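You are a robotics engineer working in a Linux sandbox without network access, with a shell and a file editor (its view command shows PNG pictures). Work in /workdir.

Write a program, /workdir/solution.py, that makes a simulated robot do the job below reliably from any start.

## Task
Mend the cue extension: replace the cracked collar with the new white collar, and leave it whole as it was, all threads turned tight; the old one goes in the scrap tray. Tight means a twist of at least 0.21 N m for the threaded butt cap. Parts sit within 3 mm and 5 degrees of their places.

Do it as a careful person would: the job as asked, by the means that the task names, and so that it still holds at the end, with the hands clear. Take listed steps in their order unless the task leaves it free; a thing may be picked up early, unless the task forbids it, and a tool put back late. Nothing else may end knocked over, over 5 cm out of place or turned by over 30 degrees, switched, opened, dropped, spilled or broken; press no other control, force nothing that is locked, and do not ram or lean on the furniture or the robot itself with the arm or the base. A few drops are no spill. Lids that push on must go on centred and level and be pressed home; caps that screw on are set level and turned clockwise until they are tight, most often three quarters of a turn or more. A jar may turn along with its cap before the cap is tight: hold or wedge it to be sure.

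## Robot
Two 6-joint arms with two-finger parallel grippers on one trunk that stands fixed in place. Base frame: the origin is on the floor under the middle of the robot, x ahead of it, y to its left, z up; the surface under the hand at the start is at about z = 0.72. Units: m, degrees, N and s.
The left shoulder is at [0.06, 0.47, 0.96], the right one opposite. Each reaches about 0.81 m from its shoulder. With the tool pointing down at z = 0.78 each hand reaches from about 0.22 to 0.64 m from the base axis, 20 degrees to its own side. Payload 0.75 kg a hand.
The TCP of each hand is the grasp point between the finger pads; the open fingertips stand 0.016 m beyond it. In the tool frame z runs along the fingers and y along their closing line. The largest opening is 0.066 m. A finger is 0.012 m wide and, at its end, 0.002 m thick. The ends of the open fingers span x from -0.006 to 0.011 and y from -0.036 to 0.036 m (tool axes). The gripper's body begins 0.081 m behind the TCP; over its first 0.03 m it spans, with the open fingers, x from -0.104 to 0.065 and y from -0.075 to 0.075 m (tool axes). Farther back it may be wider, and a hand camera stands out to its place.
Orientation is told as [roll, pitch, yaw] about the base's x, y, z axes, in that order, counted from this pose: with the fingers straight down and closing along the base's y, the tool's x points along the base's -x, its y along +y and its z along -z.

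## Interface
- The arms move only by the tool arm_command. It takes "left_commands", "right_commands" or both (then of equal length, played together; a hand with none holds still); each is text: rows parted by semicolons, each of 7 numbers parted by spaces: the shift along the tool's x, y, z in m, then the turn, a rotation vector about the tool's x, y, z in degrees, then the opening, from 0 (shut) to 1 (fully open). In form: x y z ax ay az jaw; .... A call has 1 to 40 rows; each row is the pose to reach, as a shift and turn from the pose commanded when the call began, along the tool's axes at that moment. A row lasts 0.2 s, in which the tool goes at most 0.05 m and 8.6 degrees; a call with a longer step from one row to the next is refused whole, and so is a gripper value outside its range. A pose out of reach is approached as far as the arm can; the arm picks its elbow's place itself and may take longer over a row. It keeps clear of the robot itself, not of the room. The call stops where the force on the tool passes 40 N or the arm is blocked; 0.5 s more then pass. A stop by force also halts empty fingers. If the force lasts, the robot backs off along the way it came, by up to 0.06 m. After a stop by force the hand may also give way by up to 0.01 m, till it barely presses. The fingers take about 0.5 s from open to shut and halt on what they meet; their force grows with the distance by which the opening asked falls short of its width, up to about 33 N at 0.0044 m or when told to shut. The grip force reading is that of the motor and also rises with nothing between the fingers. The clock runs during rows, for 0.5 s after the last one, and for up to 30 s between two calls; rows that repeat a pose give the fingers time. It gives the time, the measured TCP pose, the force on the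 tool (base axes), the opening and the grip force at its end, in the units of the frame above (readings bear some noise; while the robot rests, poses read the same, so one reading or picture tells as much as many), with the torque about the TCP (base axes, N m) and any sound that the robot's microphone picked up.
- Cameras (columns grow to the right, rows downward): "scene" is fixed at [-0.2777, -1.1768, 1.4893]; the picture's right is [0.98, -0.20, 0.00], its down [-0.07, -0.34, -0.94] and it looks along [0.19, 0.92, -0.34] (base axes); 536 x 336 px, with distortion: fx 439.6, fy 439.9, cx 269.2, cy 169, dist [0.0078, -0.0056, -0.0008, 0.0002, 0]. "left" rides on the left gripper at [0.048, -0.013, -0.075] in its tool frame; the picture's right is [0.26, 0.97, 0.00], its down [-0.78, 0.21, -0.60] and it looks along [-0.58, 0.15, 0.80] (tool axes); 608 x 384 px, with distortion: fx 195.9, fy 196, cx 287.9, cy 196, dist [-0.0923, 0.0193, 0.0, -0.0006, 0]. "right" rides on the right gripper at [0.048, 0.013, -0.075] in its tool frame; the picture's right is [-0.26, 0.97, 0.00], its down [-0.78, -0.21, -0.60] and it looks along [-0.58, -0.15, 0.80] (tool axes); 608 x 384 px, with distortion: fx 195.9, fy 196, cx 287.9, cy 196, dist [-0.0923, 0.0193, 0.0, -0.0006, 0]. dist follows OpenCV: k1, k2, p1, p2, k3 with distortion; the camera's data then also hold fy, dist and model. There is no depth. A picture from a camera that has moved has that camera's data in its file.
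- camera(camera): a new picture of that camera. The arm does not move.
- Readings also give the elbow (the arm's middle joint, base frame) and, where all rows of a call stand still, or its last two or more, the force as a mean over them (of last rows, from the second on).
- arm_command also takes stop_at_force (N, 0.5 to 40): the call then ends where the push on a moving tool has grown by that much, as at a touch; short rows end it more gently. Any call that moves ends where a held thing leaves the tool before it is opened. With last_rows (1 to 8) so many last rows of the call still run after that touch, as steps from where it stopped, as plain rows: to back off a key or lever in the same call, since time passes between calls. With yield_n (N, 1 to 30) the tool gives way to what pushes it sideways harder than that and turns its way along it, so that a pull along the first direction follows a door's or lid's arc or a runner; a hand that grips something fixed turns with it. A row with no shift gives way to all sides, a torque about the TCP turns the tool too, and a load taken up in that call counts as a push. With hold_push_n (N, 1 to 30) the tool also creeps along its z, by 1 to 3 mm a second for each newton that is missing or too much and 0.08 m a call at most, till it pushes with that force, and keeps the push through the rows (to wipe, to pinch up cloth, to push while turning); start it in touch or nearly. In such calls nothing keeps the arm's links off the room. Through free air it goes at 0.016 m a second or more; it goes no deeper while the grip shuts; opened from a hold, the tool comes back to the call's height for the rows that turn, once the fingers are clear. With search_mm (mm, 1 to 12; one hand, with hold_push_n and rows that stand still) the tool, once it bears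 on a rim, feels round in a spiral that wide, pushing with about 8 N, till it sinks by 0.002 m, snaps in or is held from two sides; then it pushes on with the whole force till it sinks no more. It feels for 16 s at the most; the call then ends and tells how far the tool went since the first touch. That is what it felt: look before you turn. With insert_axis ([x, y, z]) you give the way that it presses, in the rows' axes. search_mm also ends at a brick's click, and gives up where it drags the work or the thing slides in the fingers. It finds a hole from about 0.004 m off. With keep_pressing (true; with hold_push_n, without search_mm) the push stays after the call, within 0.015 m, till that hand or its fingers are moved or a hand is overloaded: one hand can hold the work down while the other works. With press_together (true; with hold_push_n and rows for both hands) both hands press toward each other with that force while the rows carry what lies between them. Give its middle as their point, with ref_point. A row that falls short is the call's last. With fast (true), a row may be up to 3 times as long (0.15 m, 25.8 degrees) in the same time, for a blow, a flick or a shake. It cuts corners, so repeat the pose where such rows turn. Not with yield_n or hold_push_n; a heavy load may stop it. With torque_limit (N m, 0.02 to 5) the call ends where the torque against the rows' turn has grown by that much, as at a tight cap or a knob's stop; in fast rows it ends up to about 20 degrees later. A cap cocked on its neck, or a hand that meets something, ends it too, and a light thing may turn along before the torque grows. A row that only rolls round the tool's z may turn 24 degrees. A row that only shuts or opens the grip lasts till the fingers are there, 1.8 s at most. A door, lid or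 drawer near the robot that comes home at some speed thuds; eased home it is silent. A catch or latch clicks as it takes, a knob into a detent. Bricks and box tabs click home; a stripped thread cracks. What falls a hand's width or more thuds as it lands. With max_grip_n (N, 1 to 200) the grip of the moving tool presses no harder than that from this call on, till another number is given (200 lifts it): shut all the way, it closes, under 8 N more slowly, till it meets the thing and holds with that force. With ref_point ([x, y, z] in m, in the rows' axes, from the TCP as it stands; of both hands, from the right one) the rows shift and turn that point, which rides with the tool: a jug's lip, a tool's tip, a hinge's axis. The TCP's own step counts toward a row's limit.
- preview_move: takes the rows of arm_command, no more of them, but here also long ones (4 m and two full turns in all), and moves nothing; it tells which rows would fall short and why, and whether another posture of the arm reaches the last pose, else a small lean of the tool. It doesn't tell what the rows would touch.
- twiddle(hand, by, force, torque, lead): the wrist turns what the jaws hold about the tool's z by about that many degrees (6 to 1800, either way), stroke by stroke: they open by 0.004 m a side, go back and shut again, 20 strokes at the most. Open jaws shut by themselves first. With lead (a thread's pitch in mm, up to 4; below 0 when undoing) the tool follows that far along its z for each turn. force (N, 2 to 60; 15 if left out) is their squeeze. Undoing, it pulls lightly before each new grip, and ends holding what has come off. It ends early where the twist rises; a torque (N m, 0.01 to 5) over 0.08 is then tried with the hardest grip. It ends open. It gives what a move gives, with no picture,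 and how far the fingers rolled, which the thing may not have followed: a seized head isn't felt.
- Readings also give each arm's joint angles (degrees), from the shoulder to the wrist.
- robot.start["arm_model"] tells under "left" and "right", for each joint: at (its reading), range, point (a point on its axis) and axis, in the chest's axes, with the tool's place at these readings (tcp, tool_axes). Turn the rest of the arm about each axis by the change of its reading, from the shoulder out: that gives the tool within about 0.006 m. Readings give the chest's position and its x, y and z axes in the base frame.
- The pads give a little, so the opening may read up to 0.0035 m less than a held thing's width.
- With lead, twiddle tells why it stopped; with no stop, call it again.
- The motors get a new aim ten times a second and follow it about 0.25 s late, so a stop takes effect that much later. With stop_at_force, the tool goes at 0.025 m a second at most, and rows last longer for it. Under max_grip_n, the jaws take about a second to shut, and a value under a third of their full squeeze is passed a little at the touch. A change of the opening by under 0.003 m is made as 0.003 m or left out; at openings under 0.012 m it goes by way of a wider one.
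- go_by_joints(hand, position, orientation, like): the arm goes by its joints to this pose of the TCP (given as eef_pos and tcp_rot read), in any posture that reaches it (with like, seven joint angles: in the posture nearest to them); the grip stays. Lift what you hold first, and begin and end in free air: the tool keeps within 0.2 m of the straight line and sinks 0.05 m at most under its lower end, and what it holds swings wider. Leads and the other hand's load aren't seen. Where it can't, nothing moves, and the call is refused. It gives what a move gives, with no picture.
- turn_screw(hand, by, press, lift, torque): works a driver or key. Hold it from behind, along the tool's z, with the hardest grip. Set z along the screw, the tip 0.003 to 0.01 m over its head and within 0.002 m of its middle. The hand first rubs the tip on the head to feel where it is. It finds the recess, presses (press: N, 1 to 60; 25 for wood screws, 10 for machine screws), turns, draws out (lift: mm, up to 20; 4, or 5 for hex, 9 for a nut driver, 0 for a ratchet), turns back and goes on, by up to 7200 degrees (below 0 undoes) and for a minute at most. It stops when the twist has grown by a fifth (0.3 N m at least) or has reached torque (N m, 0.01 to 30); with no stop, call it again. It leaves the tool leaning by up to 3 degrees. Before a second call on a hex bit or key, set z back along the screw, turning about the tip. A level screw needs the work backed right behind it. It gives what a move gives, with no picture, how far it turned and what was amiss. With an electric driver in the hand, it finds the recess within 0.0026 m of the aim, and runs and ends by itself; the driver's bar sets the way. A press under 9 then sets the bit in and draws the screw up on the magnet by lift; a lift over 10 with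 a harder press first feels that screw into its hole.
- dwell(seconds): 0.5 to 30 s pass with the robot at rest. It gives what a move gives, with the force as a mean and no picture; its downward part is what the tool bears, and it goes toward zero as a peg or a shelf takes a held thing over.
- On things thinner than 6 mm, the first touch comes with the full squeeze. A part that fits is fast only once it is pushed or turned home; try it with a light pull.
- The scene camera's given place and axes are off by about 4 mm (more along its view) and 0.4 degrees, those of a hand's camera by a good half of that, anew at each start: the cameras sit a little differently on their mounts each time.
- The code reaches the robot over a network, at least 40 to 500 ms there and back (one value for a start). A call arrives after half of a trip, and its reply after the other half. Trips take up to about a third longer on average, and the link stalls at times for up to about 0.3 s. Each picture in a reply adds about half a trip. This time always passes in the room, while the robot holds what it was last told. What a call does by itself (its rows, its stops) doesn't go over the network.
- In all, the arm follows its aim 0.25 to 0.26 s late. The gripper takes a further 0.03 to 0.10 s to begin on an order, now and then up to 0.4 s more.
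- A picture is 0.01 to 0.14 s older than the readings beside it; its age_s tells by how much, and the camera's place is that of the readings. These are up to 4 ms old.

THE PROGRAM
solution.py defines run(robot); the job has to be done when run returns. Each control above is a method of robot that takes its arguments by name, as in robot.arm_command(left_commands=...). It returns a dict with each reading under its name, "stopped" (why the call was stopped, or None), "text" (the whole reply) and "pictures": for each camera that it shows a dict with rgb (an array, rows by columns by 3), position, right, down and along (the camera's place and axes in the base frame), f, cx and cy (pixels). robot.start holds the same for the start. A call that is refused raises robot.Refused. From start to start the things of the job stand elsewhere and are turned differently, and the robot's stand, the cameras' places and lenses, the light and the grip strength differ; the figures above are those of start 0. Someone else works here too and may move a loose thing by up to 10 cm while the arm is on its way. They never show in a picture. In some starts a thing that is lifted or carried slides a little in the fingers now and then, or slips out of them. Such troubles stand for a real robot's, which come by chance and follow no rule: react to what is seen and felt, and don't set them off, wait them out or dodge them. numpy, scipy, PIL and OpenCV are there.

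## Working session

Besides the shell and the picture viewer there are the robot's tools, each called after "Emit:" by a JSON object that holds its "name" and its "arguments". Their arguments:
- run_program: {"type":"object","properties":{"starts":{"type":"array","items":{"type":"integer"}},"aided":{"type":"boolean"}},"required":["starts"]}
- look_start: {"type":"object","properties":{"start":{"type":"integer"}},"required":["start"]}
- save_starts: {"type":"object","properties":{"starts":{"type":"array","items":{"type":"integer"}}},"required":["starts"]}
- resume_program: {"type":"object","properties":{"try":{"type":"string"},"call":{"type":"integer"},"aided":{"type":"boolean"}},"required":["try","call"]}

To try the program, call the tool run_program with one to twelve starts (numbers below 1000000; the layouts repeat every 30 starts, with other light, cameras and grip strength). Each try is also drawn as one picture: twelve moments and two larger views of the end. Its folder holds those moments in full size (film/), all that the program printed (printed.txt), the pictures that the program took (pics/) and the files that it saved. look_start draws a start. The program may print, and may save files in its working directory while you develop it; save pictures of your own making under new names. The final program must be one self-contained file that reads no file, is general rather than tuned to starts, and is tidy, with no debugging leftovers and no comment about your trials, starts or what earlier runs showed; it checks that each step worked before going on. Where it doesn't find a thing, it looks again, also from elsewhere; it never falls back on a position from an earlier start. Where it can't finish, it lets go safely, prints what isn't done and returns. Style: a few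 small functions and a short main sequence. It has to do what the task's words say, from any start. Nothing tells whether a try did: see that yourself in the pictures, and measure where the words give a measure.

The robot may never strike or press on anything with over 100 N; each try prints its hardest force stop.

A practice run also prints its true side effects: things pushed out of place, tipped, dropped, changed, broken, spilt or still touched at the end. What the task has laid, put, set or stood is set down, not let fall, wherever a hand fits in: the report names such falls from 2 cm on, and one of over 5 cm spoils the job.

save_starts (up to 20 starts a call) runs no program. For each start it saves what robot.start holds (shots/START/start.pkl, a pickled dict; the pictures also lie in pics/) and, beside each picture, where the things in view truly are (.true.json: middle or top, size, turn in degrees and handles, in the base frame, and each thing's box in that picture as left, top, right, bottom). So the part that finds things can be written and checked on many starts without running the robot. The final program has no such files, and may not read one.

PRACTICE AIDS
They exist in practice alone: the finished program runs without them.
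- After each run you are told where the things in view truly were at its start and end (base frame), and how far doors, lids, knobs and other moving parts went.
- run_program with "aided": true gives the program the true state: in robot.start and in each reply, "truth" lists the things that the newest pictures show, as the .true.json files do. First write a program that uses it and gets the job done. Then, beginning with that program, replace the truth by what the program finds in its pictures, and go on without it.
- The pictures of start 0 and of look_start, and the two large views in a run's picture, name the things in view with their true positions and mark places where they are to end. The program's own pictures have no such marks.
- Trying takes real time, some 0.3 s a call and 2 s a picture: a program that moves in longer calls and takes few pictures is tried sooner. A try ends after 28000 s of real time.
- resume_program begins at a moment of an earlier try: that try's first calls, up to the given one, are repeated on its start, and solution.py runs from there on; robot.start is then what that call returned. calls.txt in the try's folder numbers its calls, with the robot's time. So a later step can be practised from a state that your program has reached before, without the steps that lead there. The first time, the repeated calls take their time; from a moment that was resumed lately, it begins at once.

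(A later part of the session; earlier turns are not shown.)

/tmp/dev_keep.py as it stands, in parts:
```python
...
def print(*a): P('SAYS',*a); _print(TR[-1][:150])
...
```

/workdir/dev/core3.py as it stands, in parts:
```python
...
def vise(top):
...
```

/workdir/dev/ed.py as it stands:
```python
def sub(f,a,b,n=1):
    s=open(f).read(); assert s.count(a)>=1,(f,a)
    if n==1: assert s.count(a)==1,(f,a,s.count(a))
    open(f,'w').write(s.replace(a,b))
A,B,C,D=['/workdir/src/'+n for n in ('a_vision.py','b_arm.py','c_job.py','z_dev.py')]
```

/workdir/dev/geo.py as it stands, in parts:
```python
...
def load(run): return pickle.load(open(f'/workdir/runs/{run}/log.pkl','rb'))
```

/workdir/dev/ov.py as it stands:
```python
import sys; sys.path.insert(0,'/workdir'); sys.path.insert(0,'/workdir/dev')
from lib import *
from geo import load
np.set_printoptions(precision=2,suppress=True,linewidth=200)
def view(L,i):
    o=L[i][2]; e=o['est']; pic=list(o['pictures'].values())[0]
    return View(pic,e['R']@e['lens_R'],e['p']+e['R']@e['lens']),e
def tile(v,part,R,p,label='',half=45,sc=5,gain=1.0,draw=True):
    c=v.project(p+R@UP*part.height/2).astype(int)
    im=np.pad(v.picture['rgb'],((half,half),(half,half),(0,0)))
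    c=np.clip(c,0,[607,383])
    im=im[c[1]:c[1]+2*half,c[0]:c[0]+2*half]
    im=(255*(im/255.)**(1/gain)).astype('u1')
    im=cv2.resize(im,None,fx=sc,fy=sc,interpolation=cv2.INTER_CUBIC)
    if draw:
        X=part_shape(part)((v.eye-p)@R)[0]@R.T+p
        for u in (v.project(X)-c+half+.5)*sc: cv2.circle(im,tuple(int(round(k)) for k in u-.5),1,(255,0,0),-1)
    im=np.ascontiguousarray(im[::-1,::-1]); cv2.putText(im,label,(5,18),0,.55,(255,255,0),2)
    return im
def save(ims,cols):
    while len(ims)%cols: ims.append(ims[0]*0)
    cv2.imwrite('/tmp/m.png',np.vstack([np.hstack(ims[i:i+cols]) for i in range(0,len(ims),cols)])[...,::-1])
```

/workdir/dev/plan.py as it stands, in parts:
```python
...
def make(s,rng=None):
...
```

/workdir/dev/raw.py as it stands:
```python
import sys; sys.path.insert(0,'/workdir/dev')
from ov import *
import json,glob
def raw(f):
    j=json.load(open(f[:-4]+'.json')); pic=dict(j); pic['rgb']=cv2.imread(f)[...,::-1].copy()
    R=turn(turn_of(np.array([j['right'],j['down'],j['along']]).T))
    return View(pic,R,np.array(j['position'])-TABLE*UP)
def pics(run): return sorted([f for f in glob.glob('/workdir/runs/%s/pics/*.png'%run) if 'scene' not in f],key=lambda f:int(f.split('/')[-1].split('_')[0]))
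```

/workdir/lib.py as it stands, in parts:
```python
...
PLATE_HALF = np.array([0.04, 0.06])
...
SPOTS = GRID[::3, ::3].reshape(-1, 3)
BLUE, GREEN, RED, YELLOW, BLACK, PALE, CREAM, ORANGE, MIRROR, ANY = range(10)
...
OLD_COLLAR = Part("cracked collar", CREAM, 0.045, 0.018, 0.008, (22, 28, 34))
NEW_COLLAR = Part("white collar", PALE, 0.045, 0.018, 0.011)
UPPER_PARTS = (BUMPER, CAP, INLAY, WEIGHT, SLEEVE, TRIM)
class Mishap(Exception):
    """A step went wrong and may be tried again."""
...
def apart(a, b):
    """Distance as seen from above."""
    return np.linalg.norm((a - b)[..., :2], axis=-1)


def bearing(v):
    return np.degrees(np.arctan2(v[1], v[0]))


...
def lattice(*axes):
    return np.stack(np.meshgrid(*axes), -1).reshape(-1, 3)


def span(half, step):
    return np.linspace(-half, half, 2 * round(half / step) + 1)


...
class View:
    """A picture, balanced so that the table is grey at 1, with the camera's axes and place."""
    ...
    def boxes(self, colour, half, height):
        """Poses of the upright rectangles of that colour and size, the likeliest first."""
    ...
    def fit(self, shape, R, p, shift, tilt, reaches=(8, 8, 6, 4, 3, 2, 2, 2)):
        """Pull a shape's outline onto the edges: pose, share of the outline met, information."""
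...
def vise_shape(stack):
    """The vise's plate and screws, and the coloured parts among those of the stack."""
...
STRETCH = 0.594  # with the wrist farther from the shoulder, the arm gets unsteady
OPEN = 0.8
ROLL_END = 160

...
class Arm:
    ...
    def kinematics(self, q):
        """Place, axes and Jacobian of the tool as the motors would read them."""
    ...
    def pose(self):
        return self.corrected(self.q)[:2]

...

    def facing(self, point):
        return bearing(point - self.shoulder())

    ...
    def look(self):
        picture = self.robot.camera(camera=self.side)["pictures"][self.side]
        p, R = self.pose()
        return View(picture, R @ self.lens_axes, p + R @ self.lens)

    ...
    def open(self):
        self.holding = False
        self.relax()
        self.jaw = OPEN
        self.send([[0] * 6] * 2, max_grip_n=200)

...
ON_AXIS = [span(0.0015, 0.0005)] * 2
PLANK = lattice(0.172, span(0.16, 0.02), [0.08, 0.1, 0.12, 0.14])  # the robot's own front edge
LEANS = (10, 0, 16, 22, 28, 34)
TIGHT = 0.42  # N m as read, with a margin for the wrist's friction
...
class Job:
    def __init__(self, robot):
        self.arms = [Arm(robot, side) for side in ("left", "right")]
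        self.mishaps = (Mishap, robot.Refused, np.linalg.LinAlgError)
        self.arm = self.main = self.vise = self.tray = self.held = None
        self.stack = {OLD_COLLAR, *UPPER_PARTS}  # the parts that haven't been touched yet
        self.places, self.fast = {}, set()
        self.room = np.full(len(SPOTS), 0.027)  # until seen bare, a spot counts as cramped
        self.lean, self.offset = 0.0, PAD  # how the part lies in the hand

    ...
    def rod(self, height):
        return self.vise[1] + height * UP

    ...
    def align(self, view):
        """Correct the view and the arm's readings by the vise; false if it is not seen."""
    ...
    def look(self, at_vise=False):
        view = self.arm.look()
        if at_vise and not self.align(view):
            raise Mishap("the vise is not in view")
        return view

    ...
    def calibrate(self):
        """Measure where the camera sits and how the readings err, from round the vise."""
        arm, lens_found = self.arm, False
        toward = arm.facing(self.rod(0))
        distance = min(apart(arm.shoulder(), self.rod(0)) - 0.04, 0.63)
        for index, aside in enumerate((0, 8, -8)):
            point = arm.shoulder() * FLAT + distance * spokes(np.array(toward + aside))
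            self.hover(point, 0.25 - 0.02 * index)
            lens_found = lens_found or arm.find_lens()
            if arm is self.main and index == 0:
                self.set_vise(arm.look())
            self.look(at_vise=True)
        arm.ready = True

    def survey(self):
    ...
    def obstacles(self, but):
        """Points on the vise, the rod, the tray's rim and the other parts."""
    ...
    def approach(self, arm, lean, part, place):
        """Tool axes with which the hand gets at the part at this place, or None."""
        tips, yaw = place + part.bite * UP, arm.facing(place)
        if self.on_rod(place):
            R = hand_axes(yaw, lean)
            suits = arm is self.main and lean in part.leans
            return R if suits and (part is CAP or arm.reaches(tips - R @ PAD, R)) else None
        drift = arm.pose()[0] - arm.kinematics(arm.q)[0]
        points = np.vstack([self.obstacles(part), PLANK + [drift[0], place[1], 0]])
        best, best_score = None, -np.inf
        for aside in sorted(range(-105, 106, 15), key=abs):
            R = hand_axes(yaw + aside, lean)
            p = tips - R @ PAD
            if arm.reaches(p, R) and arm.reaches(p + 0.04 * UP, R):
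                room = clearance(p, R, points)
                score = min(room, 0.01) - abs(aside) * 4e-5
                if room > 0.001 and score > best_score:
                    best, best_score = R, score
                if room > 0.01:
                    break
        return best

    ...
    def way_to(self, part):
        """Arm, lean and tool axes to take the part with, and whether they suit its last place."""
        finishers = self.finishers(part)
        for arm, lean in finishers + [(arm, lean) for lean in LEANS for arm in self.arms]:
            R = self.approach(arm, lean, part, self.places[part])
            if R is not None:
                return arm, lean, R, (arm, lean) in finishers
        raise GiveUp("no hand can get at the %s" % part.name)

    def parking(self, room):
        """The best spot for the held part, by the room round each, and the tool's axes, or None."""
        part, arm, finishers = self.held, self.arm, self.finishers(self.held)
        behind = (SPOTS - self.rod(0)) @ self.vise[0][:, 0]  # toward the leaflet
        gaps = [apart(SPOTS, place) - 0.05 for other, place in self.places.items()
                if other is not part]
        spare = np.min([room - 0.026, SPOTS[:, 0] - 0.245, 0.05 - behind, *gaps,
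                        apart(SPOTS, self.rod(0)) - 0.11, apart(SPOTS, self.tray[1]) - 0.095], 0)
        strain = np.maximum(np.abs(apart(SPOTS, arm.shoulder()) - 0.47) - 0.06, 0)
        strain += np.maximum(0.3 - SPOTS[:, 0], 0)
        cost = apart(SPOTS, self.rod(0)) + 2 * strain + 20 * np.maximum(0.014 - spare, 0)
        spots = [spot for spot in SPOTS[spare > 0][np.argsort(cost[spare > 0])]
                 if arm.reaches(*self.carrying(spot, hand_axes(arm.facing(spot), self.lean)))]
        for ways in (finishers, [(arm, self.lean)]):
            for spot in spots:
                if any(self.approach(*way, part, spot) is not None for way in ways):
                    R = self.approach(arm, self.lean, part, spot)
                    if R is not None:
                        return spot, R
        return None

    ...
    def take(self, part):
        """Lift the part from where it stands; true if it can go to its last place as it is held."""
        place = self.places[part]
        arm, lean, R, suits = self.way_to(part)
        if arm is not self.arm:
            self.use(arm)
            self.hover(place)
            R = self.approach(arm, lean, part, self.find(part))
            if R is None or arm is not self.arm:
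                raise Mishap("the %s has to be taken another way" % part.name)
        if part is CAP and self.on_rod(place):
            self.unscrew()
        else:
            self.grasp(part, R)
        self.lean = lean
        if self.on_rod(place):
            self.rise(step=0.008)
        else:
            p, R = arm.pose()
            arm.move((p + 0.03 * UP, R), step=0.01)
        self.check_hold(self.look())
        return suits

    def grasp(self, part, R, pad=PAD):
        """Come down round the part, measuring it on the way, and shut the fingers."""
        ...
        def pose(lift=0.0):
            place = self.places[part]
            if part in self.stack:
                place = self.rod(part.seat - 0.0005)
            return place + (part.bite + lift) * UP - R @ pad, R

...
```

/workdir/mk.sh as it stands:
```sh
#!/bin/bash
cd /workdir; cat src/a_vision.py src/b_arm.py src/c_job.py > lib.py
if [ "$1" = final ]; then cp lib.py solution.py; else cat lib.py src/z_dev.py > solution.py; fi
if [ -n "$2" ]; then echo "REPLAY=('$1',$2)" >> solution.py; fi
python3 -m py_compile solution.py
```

```bash
cd /workdir && python3 - <<'EOF'
import sys; sys.path.insert(0,'/workdir')
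import pickle
from lib import *
L=pickle.load(open('runs/027_start5180/log.pkl','rb')); ims=[]
for k in (241,243,245,257):
    o=L[k][2]; e=o['est']; pic=o['pictures']['left']; v=View(pic,e['R']@e['lens_R'],e['p']+e['R']@e['lens'])
    B=v.boxes(BLUE,PLATE_HALF,0.008); print(k,[(p*1e3).round() for R,p in B])
    for box in B:
        for rough in ((4, (14, 14, 12, 10, 8, 6)), (0.3, (10, 10, 8, 8))):
            R,p,_,_=v.fit(vise_shape(set()),*box,0.02,*rough); R,p,s,_=v.fit(vise_shape(set()),R,p,0.02,4); print('   ',(p*1e3).round(),'%.2f %.2f'%(s,s-10*(1-R[2,2])))
    im=np.ascontiguousarray(pic['rgb'][::-1,::-1,::-1]); ims.append((255*(im/255.)**.75).astype('u1'))
cv2.imwrite('/tmp/m.png',np.vstack([np.hstack(ims[:2]),np.hstack(ims[2:])]))
EOF
grep -m3 vise runs/027_start5180/trace.txt
```

```text
241 [array([420., -28.,   0.]), array([624.,  12.,   0.])]
    [423. -27.   1.] 0.66 0.65
    [423. -26.   1.] 0.69 0.68
    [623.  11.   8.] 0.45 0.21
    [618.  11.   9.] 0.39 0.37
243 [array([424., -24.,   0.]), array([628.,   4.,   0.]), array([420.,  16.,   0.])]
    [422. -27.   0.] 0.93 0.93
    [422. -27.   0.] 0.93 0.93
    [633.   2.  -7.] 0.47 0.31
    [618.   6.  11.] 0.39 0.35
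    [420.  13.  -0.] 0.19 0.19
    [420.  13.  -0.] 0.21 0.21
245 [array([652.,  48.,   0.])]
    [679.  44. -20.] 0.47 0.12
    [672.  42. -15.] 0.32 0.32
257 [array([660.,  52.,   0.]), array([416., -24.,   0.]), array([648.,  12.,   0.]), array([692.,  28.,   0.])]
    [682.  45. -17.] 0.31 0.30
    [649.  54.  11.] 0.21 0.19
    [431. -23. -29.] 0.51 0.49
    [423. -28.   1.] 0.55 0.54
    [676.   9. -27.] 0.34 0.18
    [673.   9. -25.] 0.38 0.27
    [709.  30. -15.] 0.41 0.13
    [708.  31. -20.] 0.44 0.35
#4 vise (array([397.94, -29.97,   0.  ]), np.float64(-1.0905724091976914))
#8 vise (array([422.51, -27.47,   0.  ]), np.float64(3.085658670230207))
#13   vise share 0.16
```

View /tmp/m.png

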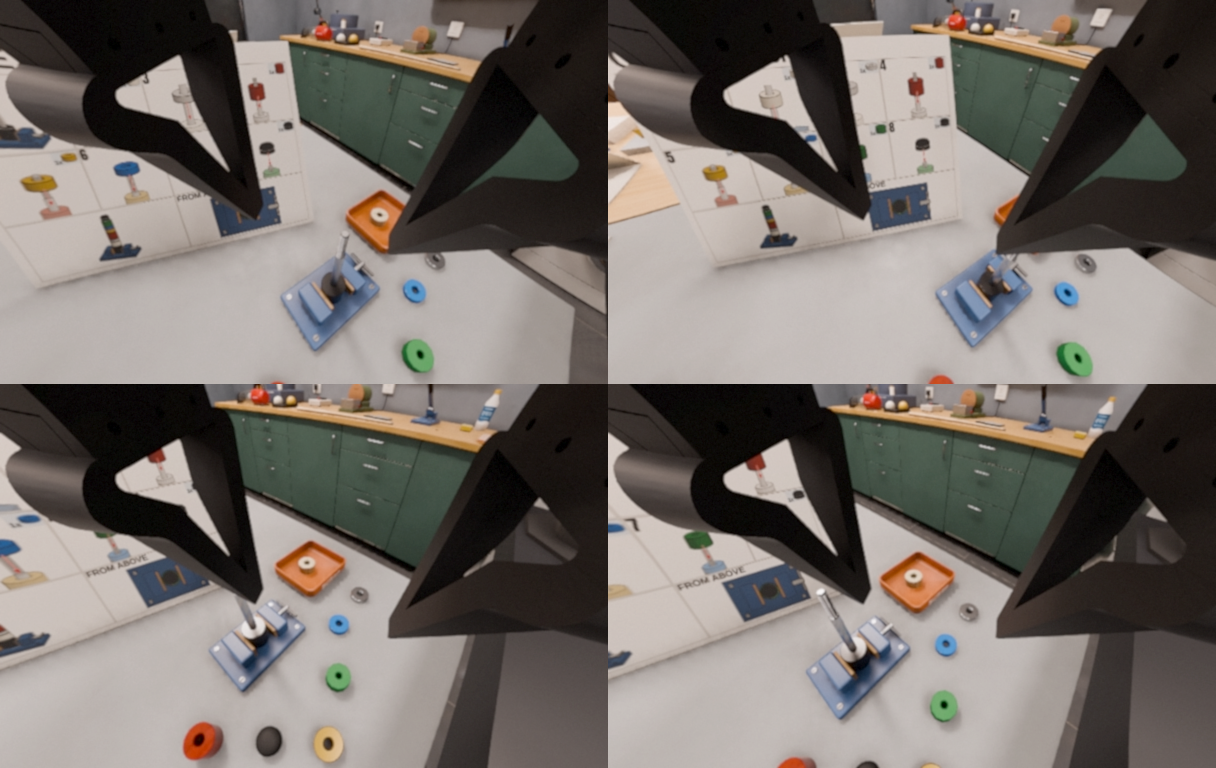

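```bash
cd /workdir && python3 - <<'EOF'
import sys; sys.path.insert(0,'dev')
from ed import *
sub(B,'''    def facing(self, point):''','''    def front(self):
        """How far ahead the robot's own front edge lies, in the corrected readings."""
        return FRONT + self.pose()[0][0] - self.kinematics(self.q)[0][0]

    def facing(self, point):''')
sub(B,'''OPEN = 0.8
''','''FRONT = 0.174  # the edge of the plank that the arms stand on
OPEN = 0.8
''')
sub(C,'''PLANK = lattice(0.172, span(0.16, 0.02), [0.08, 0.1, 0.12, 0.14])  # the robot's own front edge
''','''PLANK = lattice(0, span(0.16, 0.02), [0.08, 0.1, 0.12, 0.14])
''')
sub(C,'''        drift = arm.pose()[0] - arm.kinematics(arm.q)[0]
        points = np.vstack([self.obstacles(part), PLANK + [drift[0], place[1], 0]])
''','''        points = np.vstack([self.obstacles(part), PLANK + [arm.front(), place[1], 0]])
''')
sub(C,'''        behind = (SPOTS - self.rod(0)) @ self.vise[0][:, 0]  # toward the leaflet
''','''        ahead = SPOTS[:, 0] - arm.front()
        behind = (SPOTS - self.rod(0)) @ self.vise[0][:, 0]  # toward the leaflet
''')
sub(C,"room - 0.026, SPOTS[:, 0] - 0.245, 0.05 - behind","room - 0.026, ahead - 0.088, 0.05 - behind")
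sub(C,'''        strain += np.maximum(0.3 - SPOTS[:, 0], 0)
''','''        strain += np.maximum(0.125 - ahead, 0)
''')
sub(C,'''        self.places, self.fast = {}, set()
''','''        self.places, self.fast = {}, set()
        self.misses = []  # the arms and leans that have failed since the last good grasp
''')
sub(C,'''        for arm, lean in finishers + [(arm, lean) for lean in LEANS for arm in self.arms]:
            R = self.approach''','''        ways = finishers + [(arm, lean) for lean in LEANS for arm in self.arms]
        for arm, lean in sorted(ways, key=self.misses.count):
            R = self.approach''')
sub(C,'''        arm, lean, R, suits = self.way_to(part)
''','''        arm, lean, R, suits = self.way_to(part)
        self.misses.append((arm, lean))
''')
sub(C,'''            self.grasp(part, R)
        self.lean = lean
''','''            self.grasp(part, R)
        self.lean, self.misses = lean, []
''')
sub(C,'''        arm, lens_found = self.arm, False
''','''        arm, lens_found, seen = self.arm, False, 0
''')
sub(C,'''            self.look(at_vise=True)
        arm.ready = True
''','''            seen += self.align(arm.look())
        if seen < 2:
            raise Mishap("the vise is not in view")
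        arm.ready = True
''')
EOF
./mk.sh; timeout 550 python3 dev/plan2.py 6 0 1 8 15 19 20 24 29 16 | cut -c1-190
```

```text
0 cap 10 (304,-95 g124) (352,-155 g76) (292,-23 g72) (340,-227 g72) (280,-155 g64) (364,72 g62) r22/0 | r10/0 | r10/0 | r10/0 | r10/0 | r10/0 | r0/-15 | r10/0  0.7s
1 cap 12 (412,-167 g105) (292,-23 g112) (448,-227 g69) (352,-191 g64) (388,-251 g64) (280,-83 g60) r22/0 | r10/0 | r10/0 | r10/0 | r10/0 | r10/0 | r0/0 | r10/0 0.8s
8 cap 16 (448,180 g124) (304,0 g126) (304,120 g73) (376,180 g72) (412,240 g69) (280,60 g64) l22/0 (352,-47 g67) r10/0 | l22/-75 (352,-47 g67) l10/15 | l10/0 |  1.6s
15 cap 11 (304,-95 g124) (352,-155 g76) (292,-23 g72) (316,36 g64) (340,-227 g72) (280,-155 g64) r22/0 | l10/0 (388,84 g86) r16/0 | r10/0 | r10/0 | r10/0 | r10/ 0.7s
19 cap 15 (448,180 g124) (304,120 g126) (376,180 g72) (292,36 g84) (412,240 g69) (448,300 g69) l22/0 (268,-23 g63) r10/30 | l10/0 | l10/-45 | l10/0 | l10/0 | l1 1.3s
20 cap 11 (304,-95 g124) (352,-155 g76) (292,-23 g72) (316,36 g64) (340,-227 g72) (280,-155 g64) r22/0 | l10/0 (388,84 g86) r16/0 | r10/0 | r10/0 | r10/0 | r10/ 0.8s
24 cap 15 (448,180 g124) (304,120 g126) (376,180 g72) (292,36 g64) (412,240 g69) (448,300 g69) l22/0 (340,-83 g66) r10/0 | l10/0 | l10/-45 | l10/0 | l10/0 | l10 1.2s
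29 cap 16 (352,-191 g125) (400,-275 g96) (304,-131 g76) (316,-47 g84) (364,0 g67) (520,-59 g127) r22/0 | r34/105 (580,-107 g76) r16/0 | r10/0 | r10/0 | r10/45 | 1.9s
16 cap 15 (448,180 g124) (304,0 g91) (304,120 g120) (376,180 g72) (412,240 g69) (280,60 g64) l22/0 (280,-59 g64) r10/0 | l10/0 | l10/0 | l10/0 | l10/0 | l10/0 | 1.2s
```

```bash
cd /workdir && cat > dev/firstvise.py <<'EOF'
import sys; sys.path.insert(0,'/workdir/dev')
from raw import *
import plan
V={s:plan.make(s).rod(0) for s in range(30)}
stack={OLD_COLLAR,*UPPER_PARTS}; T=[];F=[]
for d in sorted(glob.glob('/workdir/runs/0[12]*_start*')):
    run=d.split('/')[-1]
    if int(run[:3])<16: continue
    s=int(run.split('start')[1])%30
    for f in pics(run)[2:5:2]:
        v=raw(f); t=fl=0
        for box in v.boxes(BLUE,PLATE_HALF,0.008):
            for rough in ((4, (14, 14, 12, 10, 8, 6)), (0.3, (10, 10, 8, 8))):
                R,p,_,_=v.fit(vise_shape(stack),*box,0.02,*rough); R,p,sh,_=v.fit(vise_shape(stack),R,p,0.02,4)
                sc=sh-10*(1-R[2,2])
                if abs(p[2])<0.06:
                    if apart(p,V[s])<0.08: t=max(t,sc)
                    else: fl=max(fl,sc)
        T.append((t,fl,run,f.split('/')[-1]))
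a=np.array([t[:2] for t in T]); print(len(a),'true pct',np.percentile(a[:,0],[0,2,5,10,25,50]).round(2),'false pct',np.percentile(a[:,1],[50,75,90,98,100]).round(2))
print([('%.2f %.2f'%t[:2],*t[2:]) for t in T if t[0]<0.48 or t[1]>0.3])
EOF
timeout 560 python3 dev/firstvise.py
```

```text
188 true pct [0. 0. 0. 1. 1. 1.] false pct [0. 0. 0. 0. 0.]
[('0.00 0.15', '018_start179', '005_left.png'), ('0.00 0.03', '019_start2129', '005_left.png'), ('0.00 0.10', '023_start4259', '005_left.png'), ('0.47 0.17', '023_start4291', '005_left.png'), ('0.00 0.15', '025_start5009', '005_left.png'), ('0.00 0.24', '025_start5039', '005_left.png'), ('0.47 0.15', '025_start5041', '005_left.png'), ('0.00 0.24', '026_start5039', '005_left.png'), ('0.45 0.20', '026_start5041', '005_left.png'), ('0.00 0.15', '027_start5009', '005_left.png')]
```

```bash
cd /workdir && cat > /tmp/q2.py <<'EOF'
import sys; sys.path.insert(0,'/workdir/dev')
from plan2 import *
import lib
for x in (0.237,0.23,0.222,0.215,0.205):
  for y in (0.15,0.0):
    j=make(8); j.places[NEW_COLLAR]=np.array([x,y,0])
    print(x,y,[('%s%d/%d'%(a.side[0],l,round((bearing(R[:,1])-90-a.facing(j.places[NEW_COLLAR])+180)%360-180))) for l in LEANS for a in j.arms if (R:=j.approach(a,l,NEW_COLLAR,j.places[NEW_COLLAR])) is not None])
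EOF
python3 /tmp/q2.py; grep -h -A12 "PUT_ON white" runs/026_start5108/trace.txt | cut -c1-140 | head -30
```

```text
0.237 0.15 ['l22/-75', 'l28/-75', 'r28/45', 'l34/-60', 'r34/45']
0.237 0.0 ['l22/-60', 'r22/60', 'l28/-60', 'r28/60', 'l34/-60', 'r34/60']
0.23 0.15 ['l22/-75', 'l28/-75', 'l34/-75', 'r34/45']
0.23 0.0 ['l22/-60', 'r22/60', 'l28/-75', 'r28/75', 'l34/-60', 'r34/60']
0.222 0.15 ['l22/-75', 'l28/-90', 'l34/-75', 'r34/60']
0.222 0.0 ['l22/-90', 'r22/90', 'l28/-90', 'r28/90', 'l34/-75', 'r34/75']
0.215 0.15 ['l28/-90', 'l34/-90', 'r34/60']
0.215 0.0 ['l28/-105', 'r28/105', 'l34/-75', 'r34/75']
0.205 0.15 ['l28/-105', 'l34/-105']
0.205 0.0 ['l28/-105', 'r28/105', 'l34/-90', 'r34/90']
#296 PUT_ON white collar
#298  spot [231.05 155.6    0.41] 0.86 0.91 
#302  spot [232.95 159.72  -2.93] 0.99 0.77 
#305  measure [231.42 158.91  -0.13] 0.96 0.80 
#307  measure [231.23 158.97  -0.51] 0.95 0.86 
#308   settle x1 [-0.17 -0.42  0.39]
#309   shut 0.0305
#309  grasped [ 8.34 -0.   26.44] q [  49.   28.  124.   47.   31. -113.]
#311  hold [ 8.52 -0.14 26.13] lean 22.0 0.88 at [231.06 159.22  30.19] 
#311 park left lean 22.0
#314  hold [ 8.45  0.01 26.19] lean 22.0 0.86 at [308.34  24.35 173.56] 
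#318   press z 28.4 [-2.14  0.37 -2.03] F 3.4
#319   press z 27.0 [-1.96 -0.13  0.58] F 6.7
--
#323 PUT_ON white collar
#326  spot [329.94 -15.78   0.42] 0.98 0.79 
#329  measure [329.17 -16.15  -0.15] 0.97 0.82 
#331  measure [328.62 -16.03  -0.08] 0.96 0.86 
#333   settle x2 [ 0.99  0.39 -0.54]
#334   shut 0.0302
#334  grasped [ 5.57 -0.   26.32] q [60. 53. 66.  1. 53. -1.]
#336  hold [ 4.92  0.21 26.86] lean 10.0 0.75 at [327.35 -12.51  22.86] 
#336 slide_on left lean 10.0
#339  hold [ 4.9   0.16 26.62] lean 10.0 0.75 at [412.41  67.85 176.  ] 
#342   settle x3 [-0.44 -0.23 -0.49]
#343  hold [ 4.9   0.11 26.63] lean 10.0 0.77 at [408.82  68.68 163.71] 
#344   settle x1 [-0.11 -0.21  0.29]
--
#348 PUT_ON white collar
#351  spot [408.41  69.87  48.24] 0.83 0.93 
```

```bash
cd /workdir && ./mk.sh && awk 'length>100' lib.py; python3 -c "print([s%30 for s in (5401,5494,6001,6031,6060,6105,6140,6158,6199,6239,6263,6284)])"
```

```text
[1, 4, 1, 1, 0, 15, 20, 8, 19, 29, 23, 14]
```

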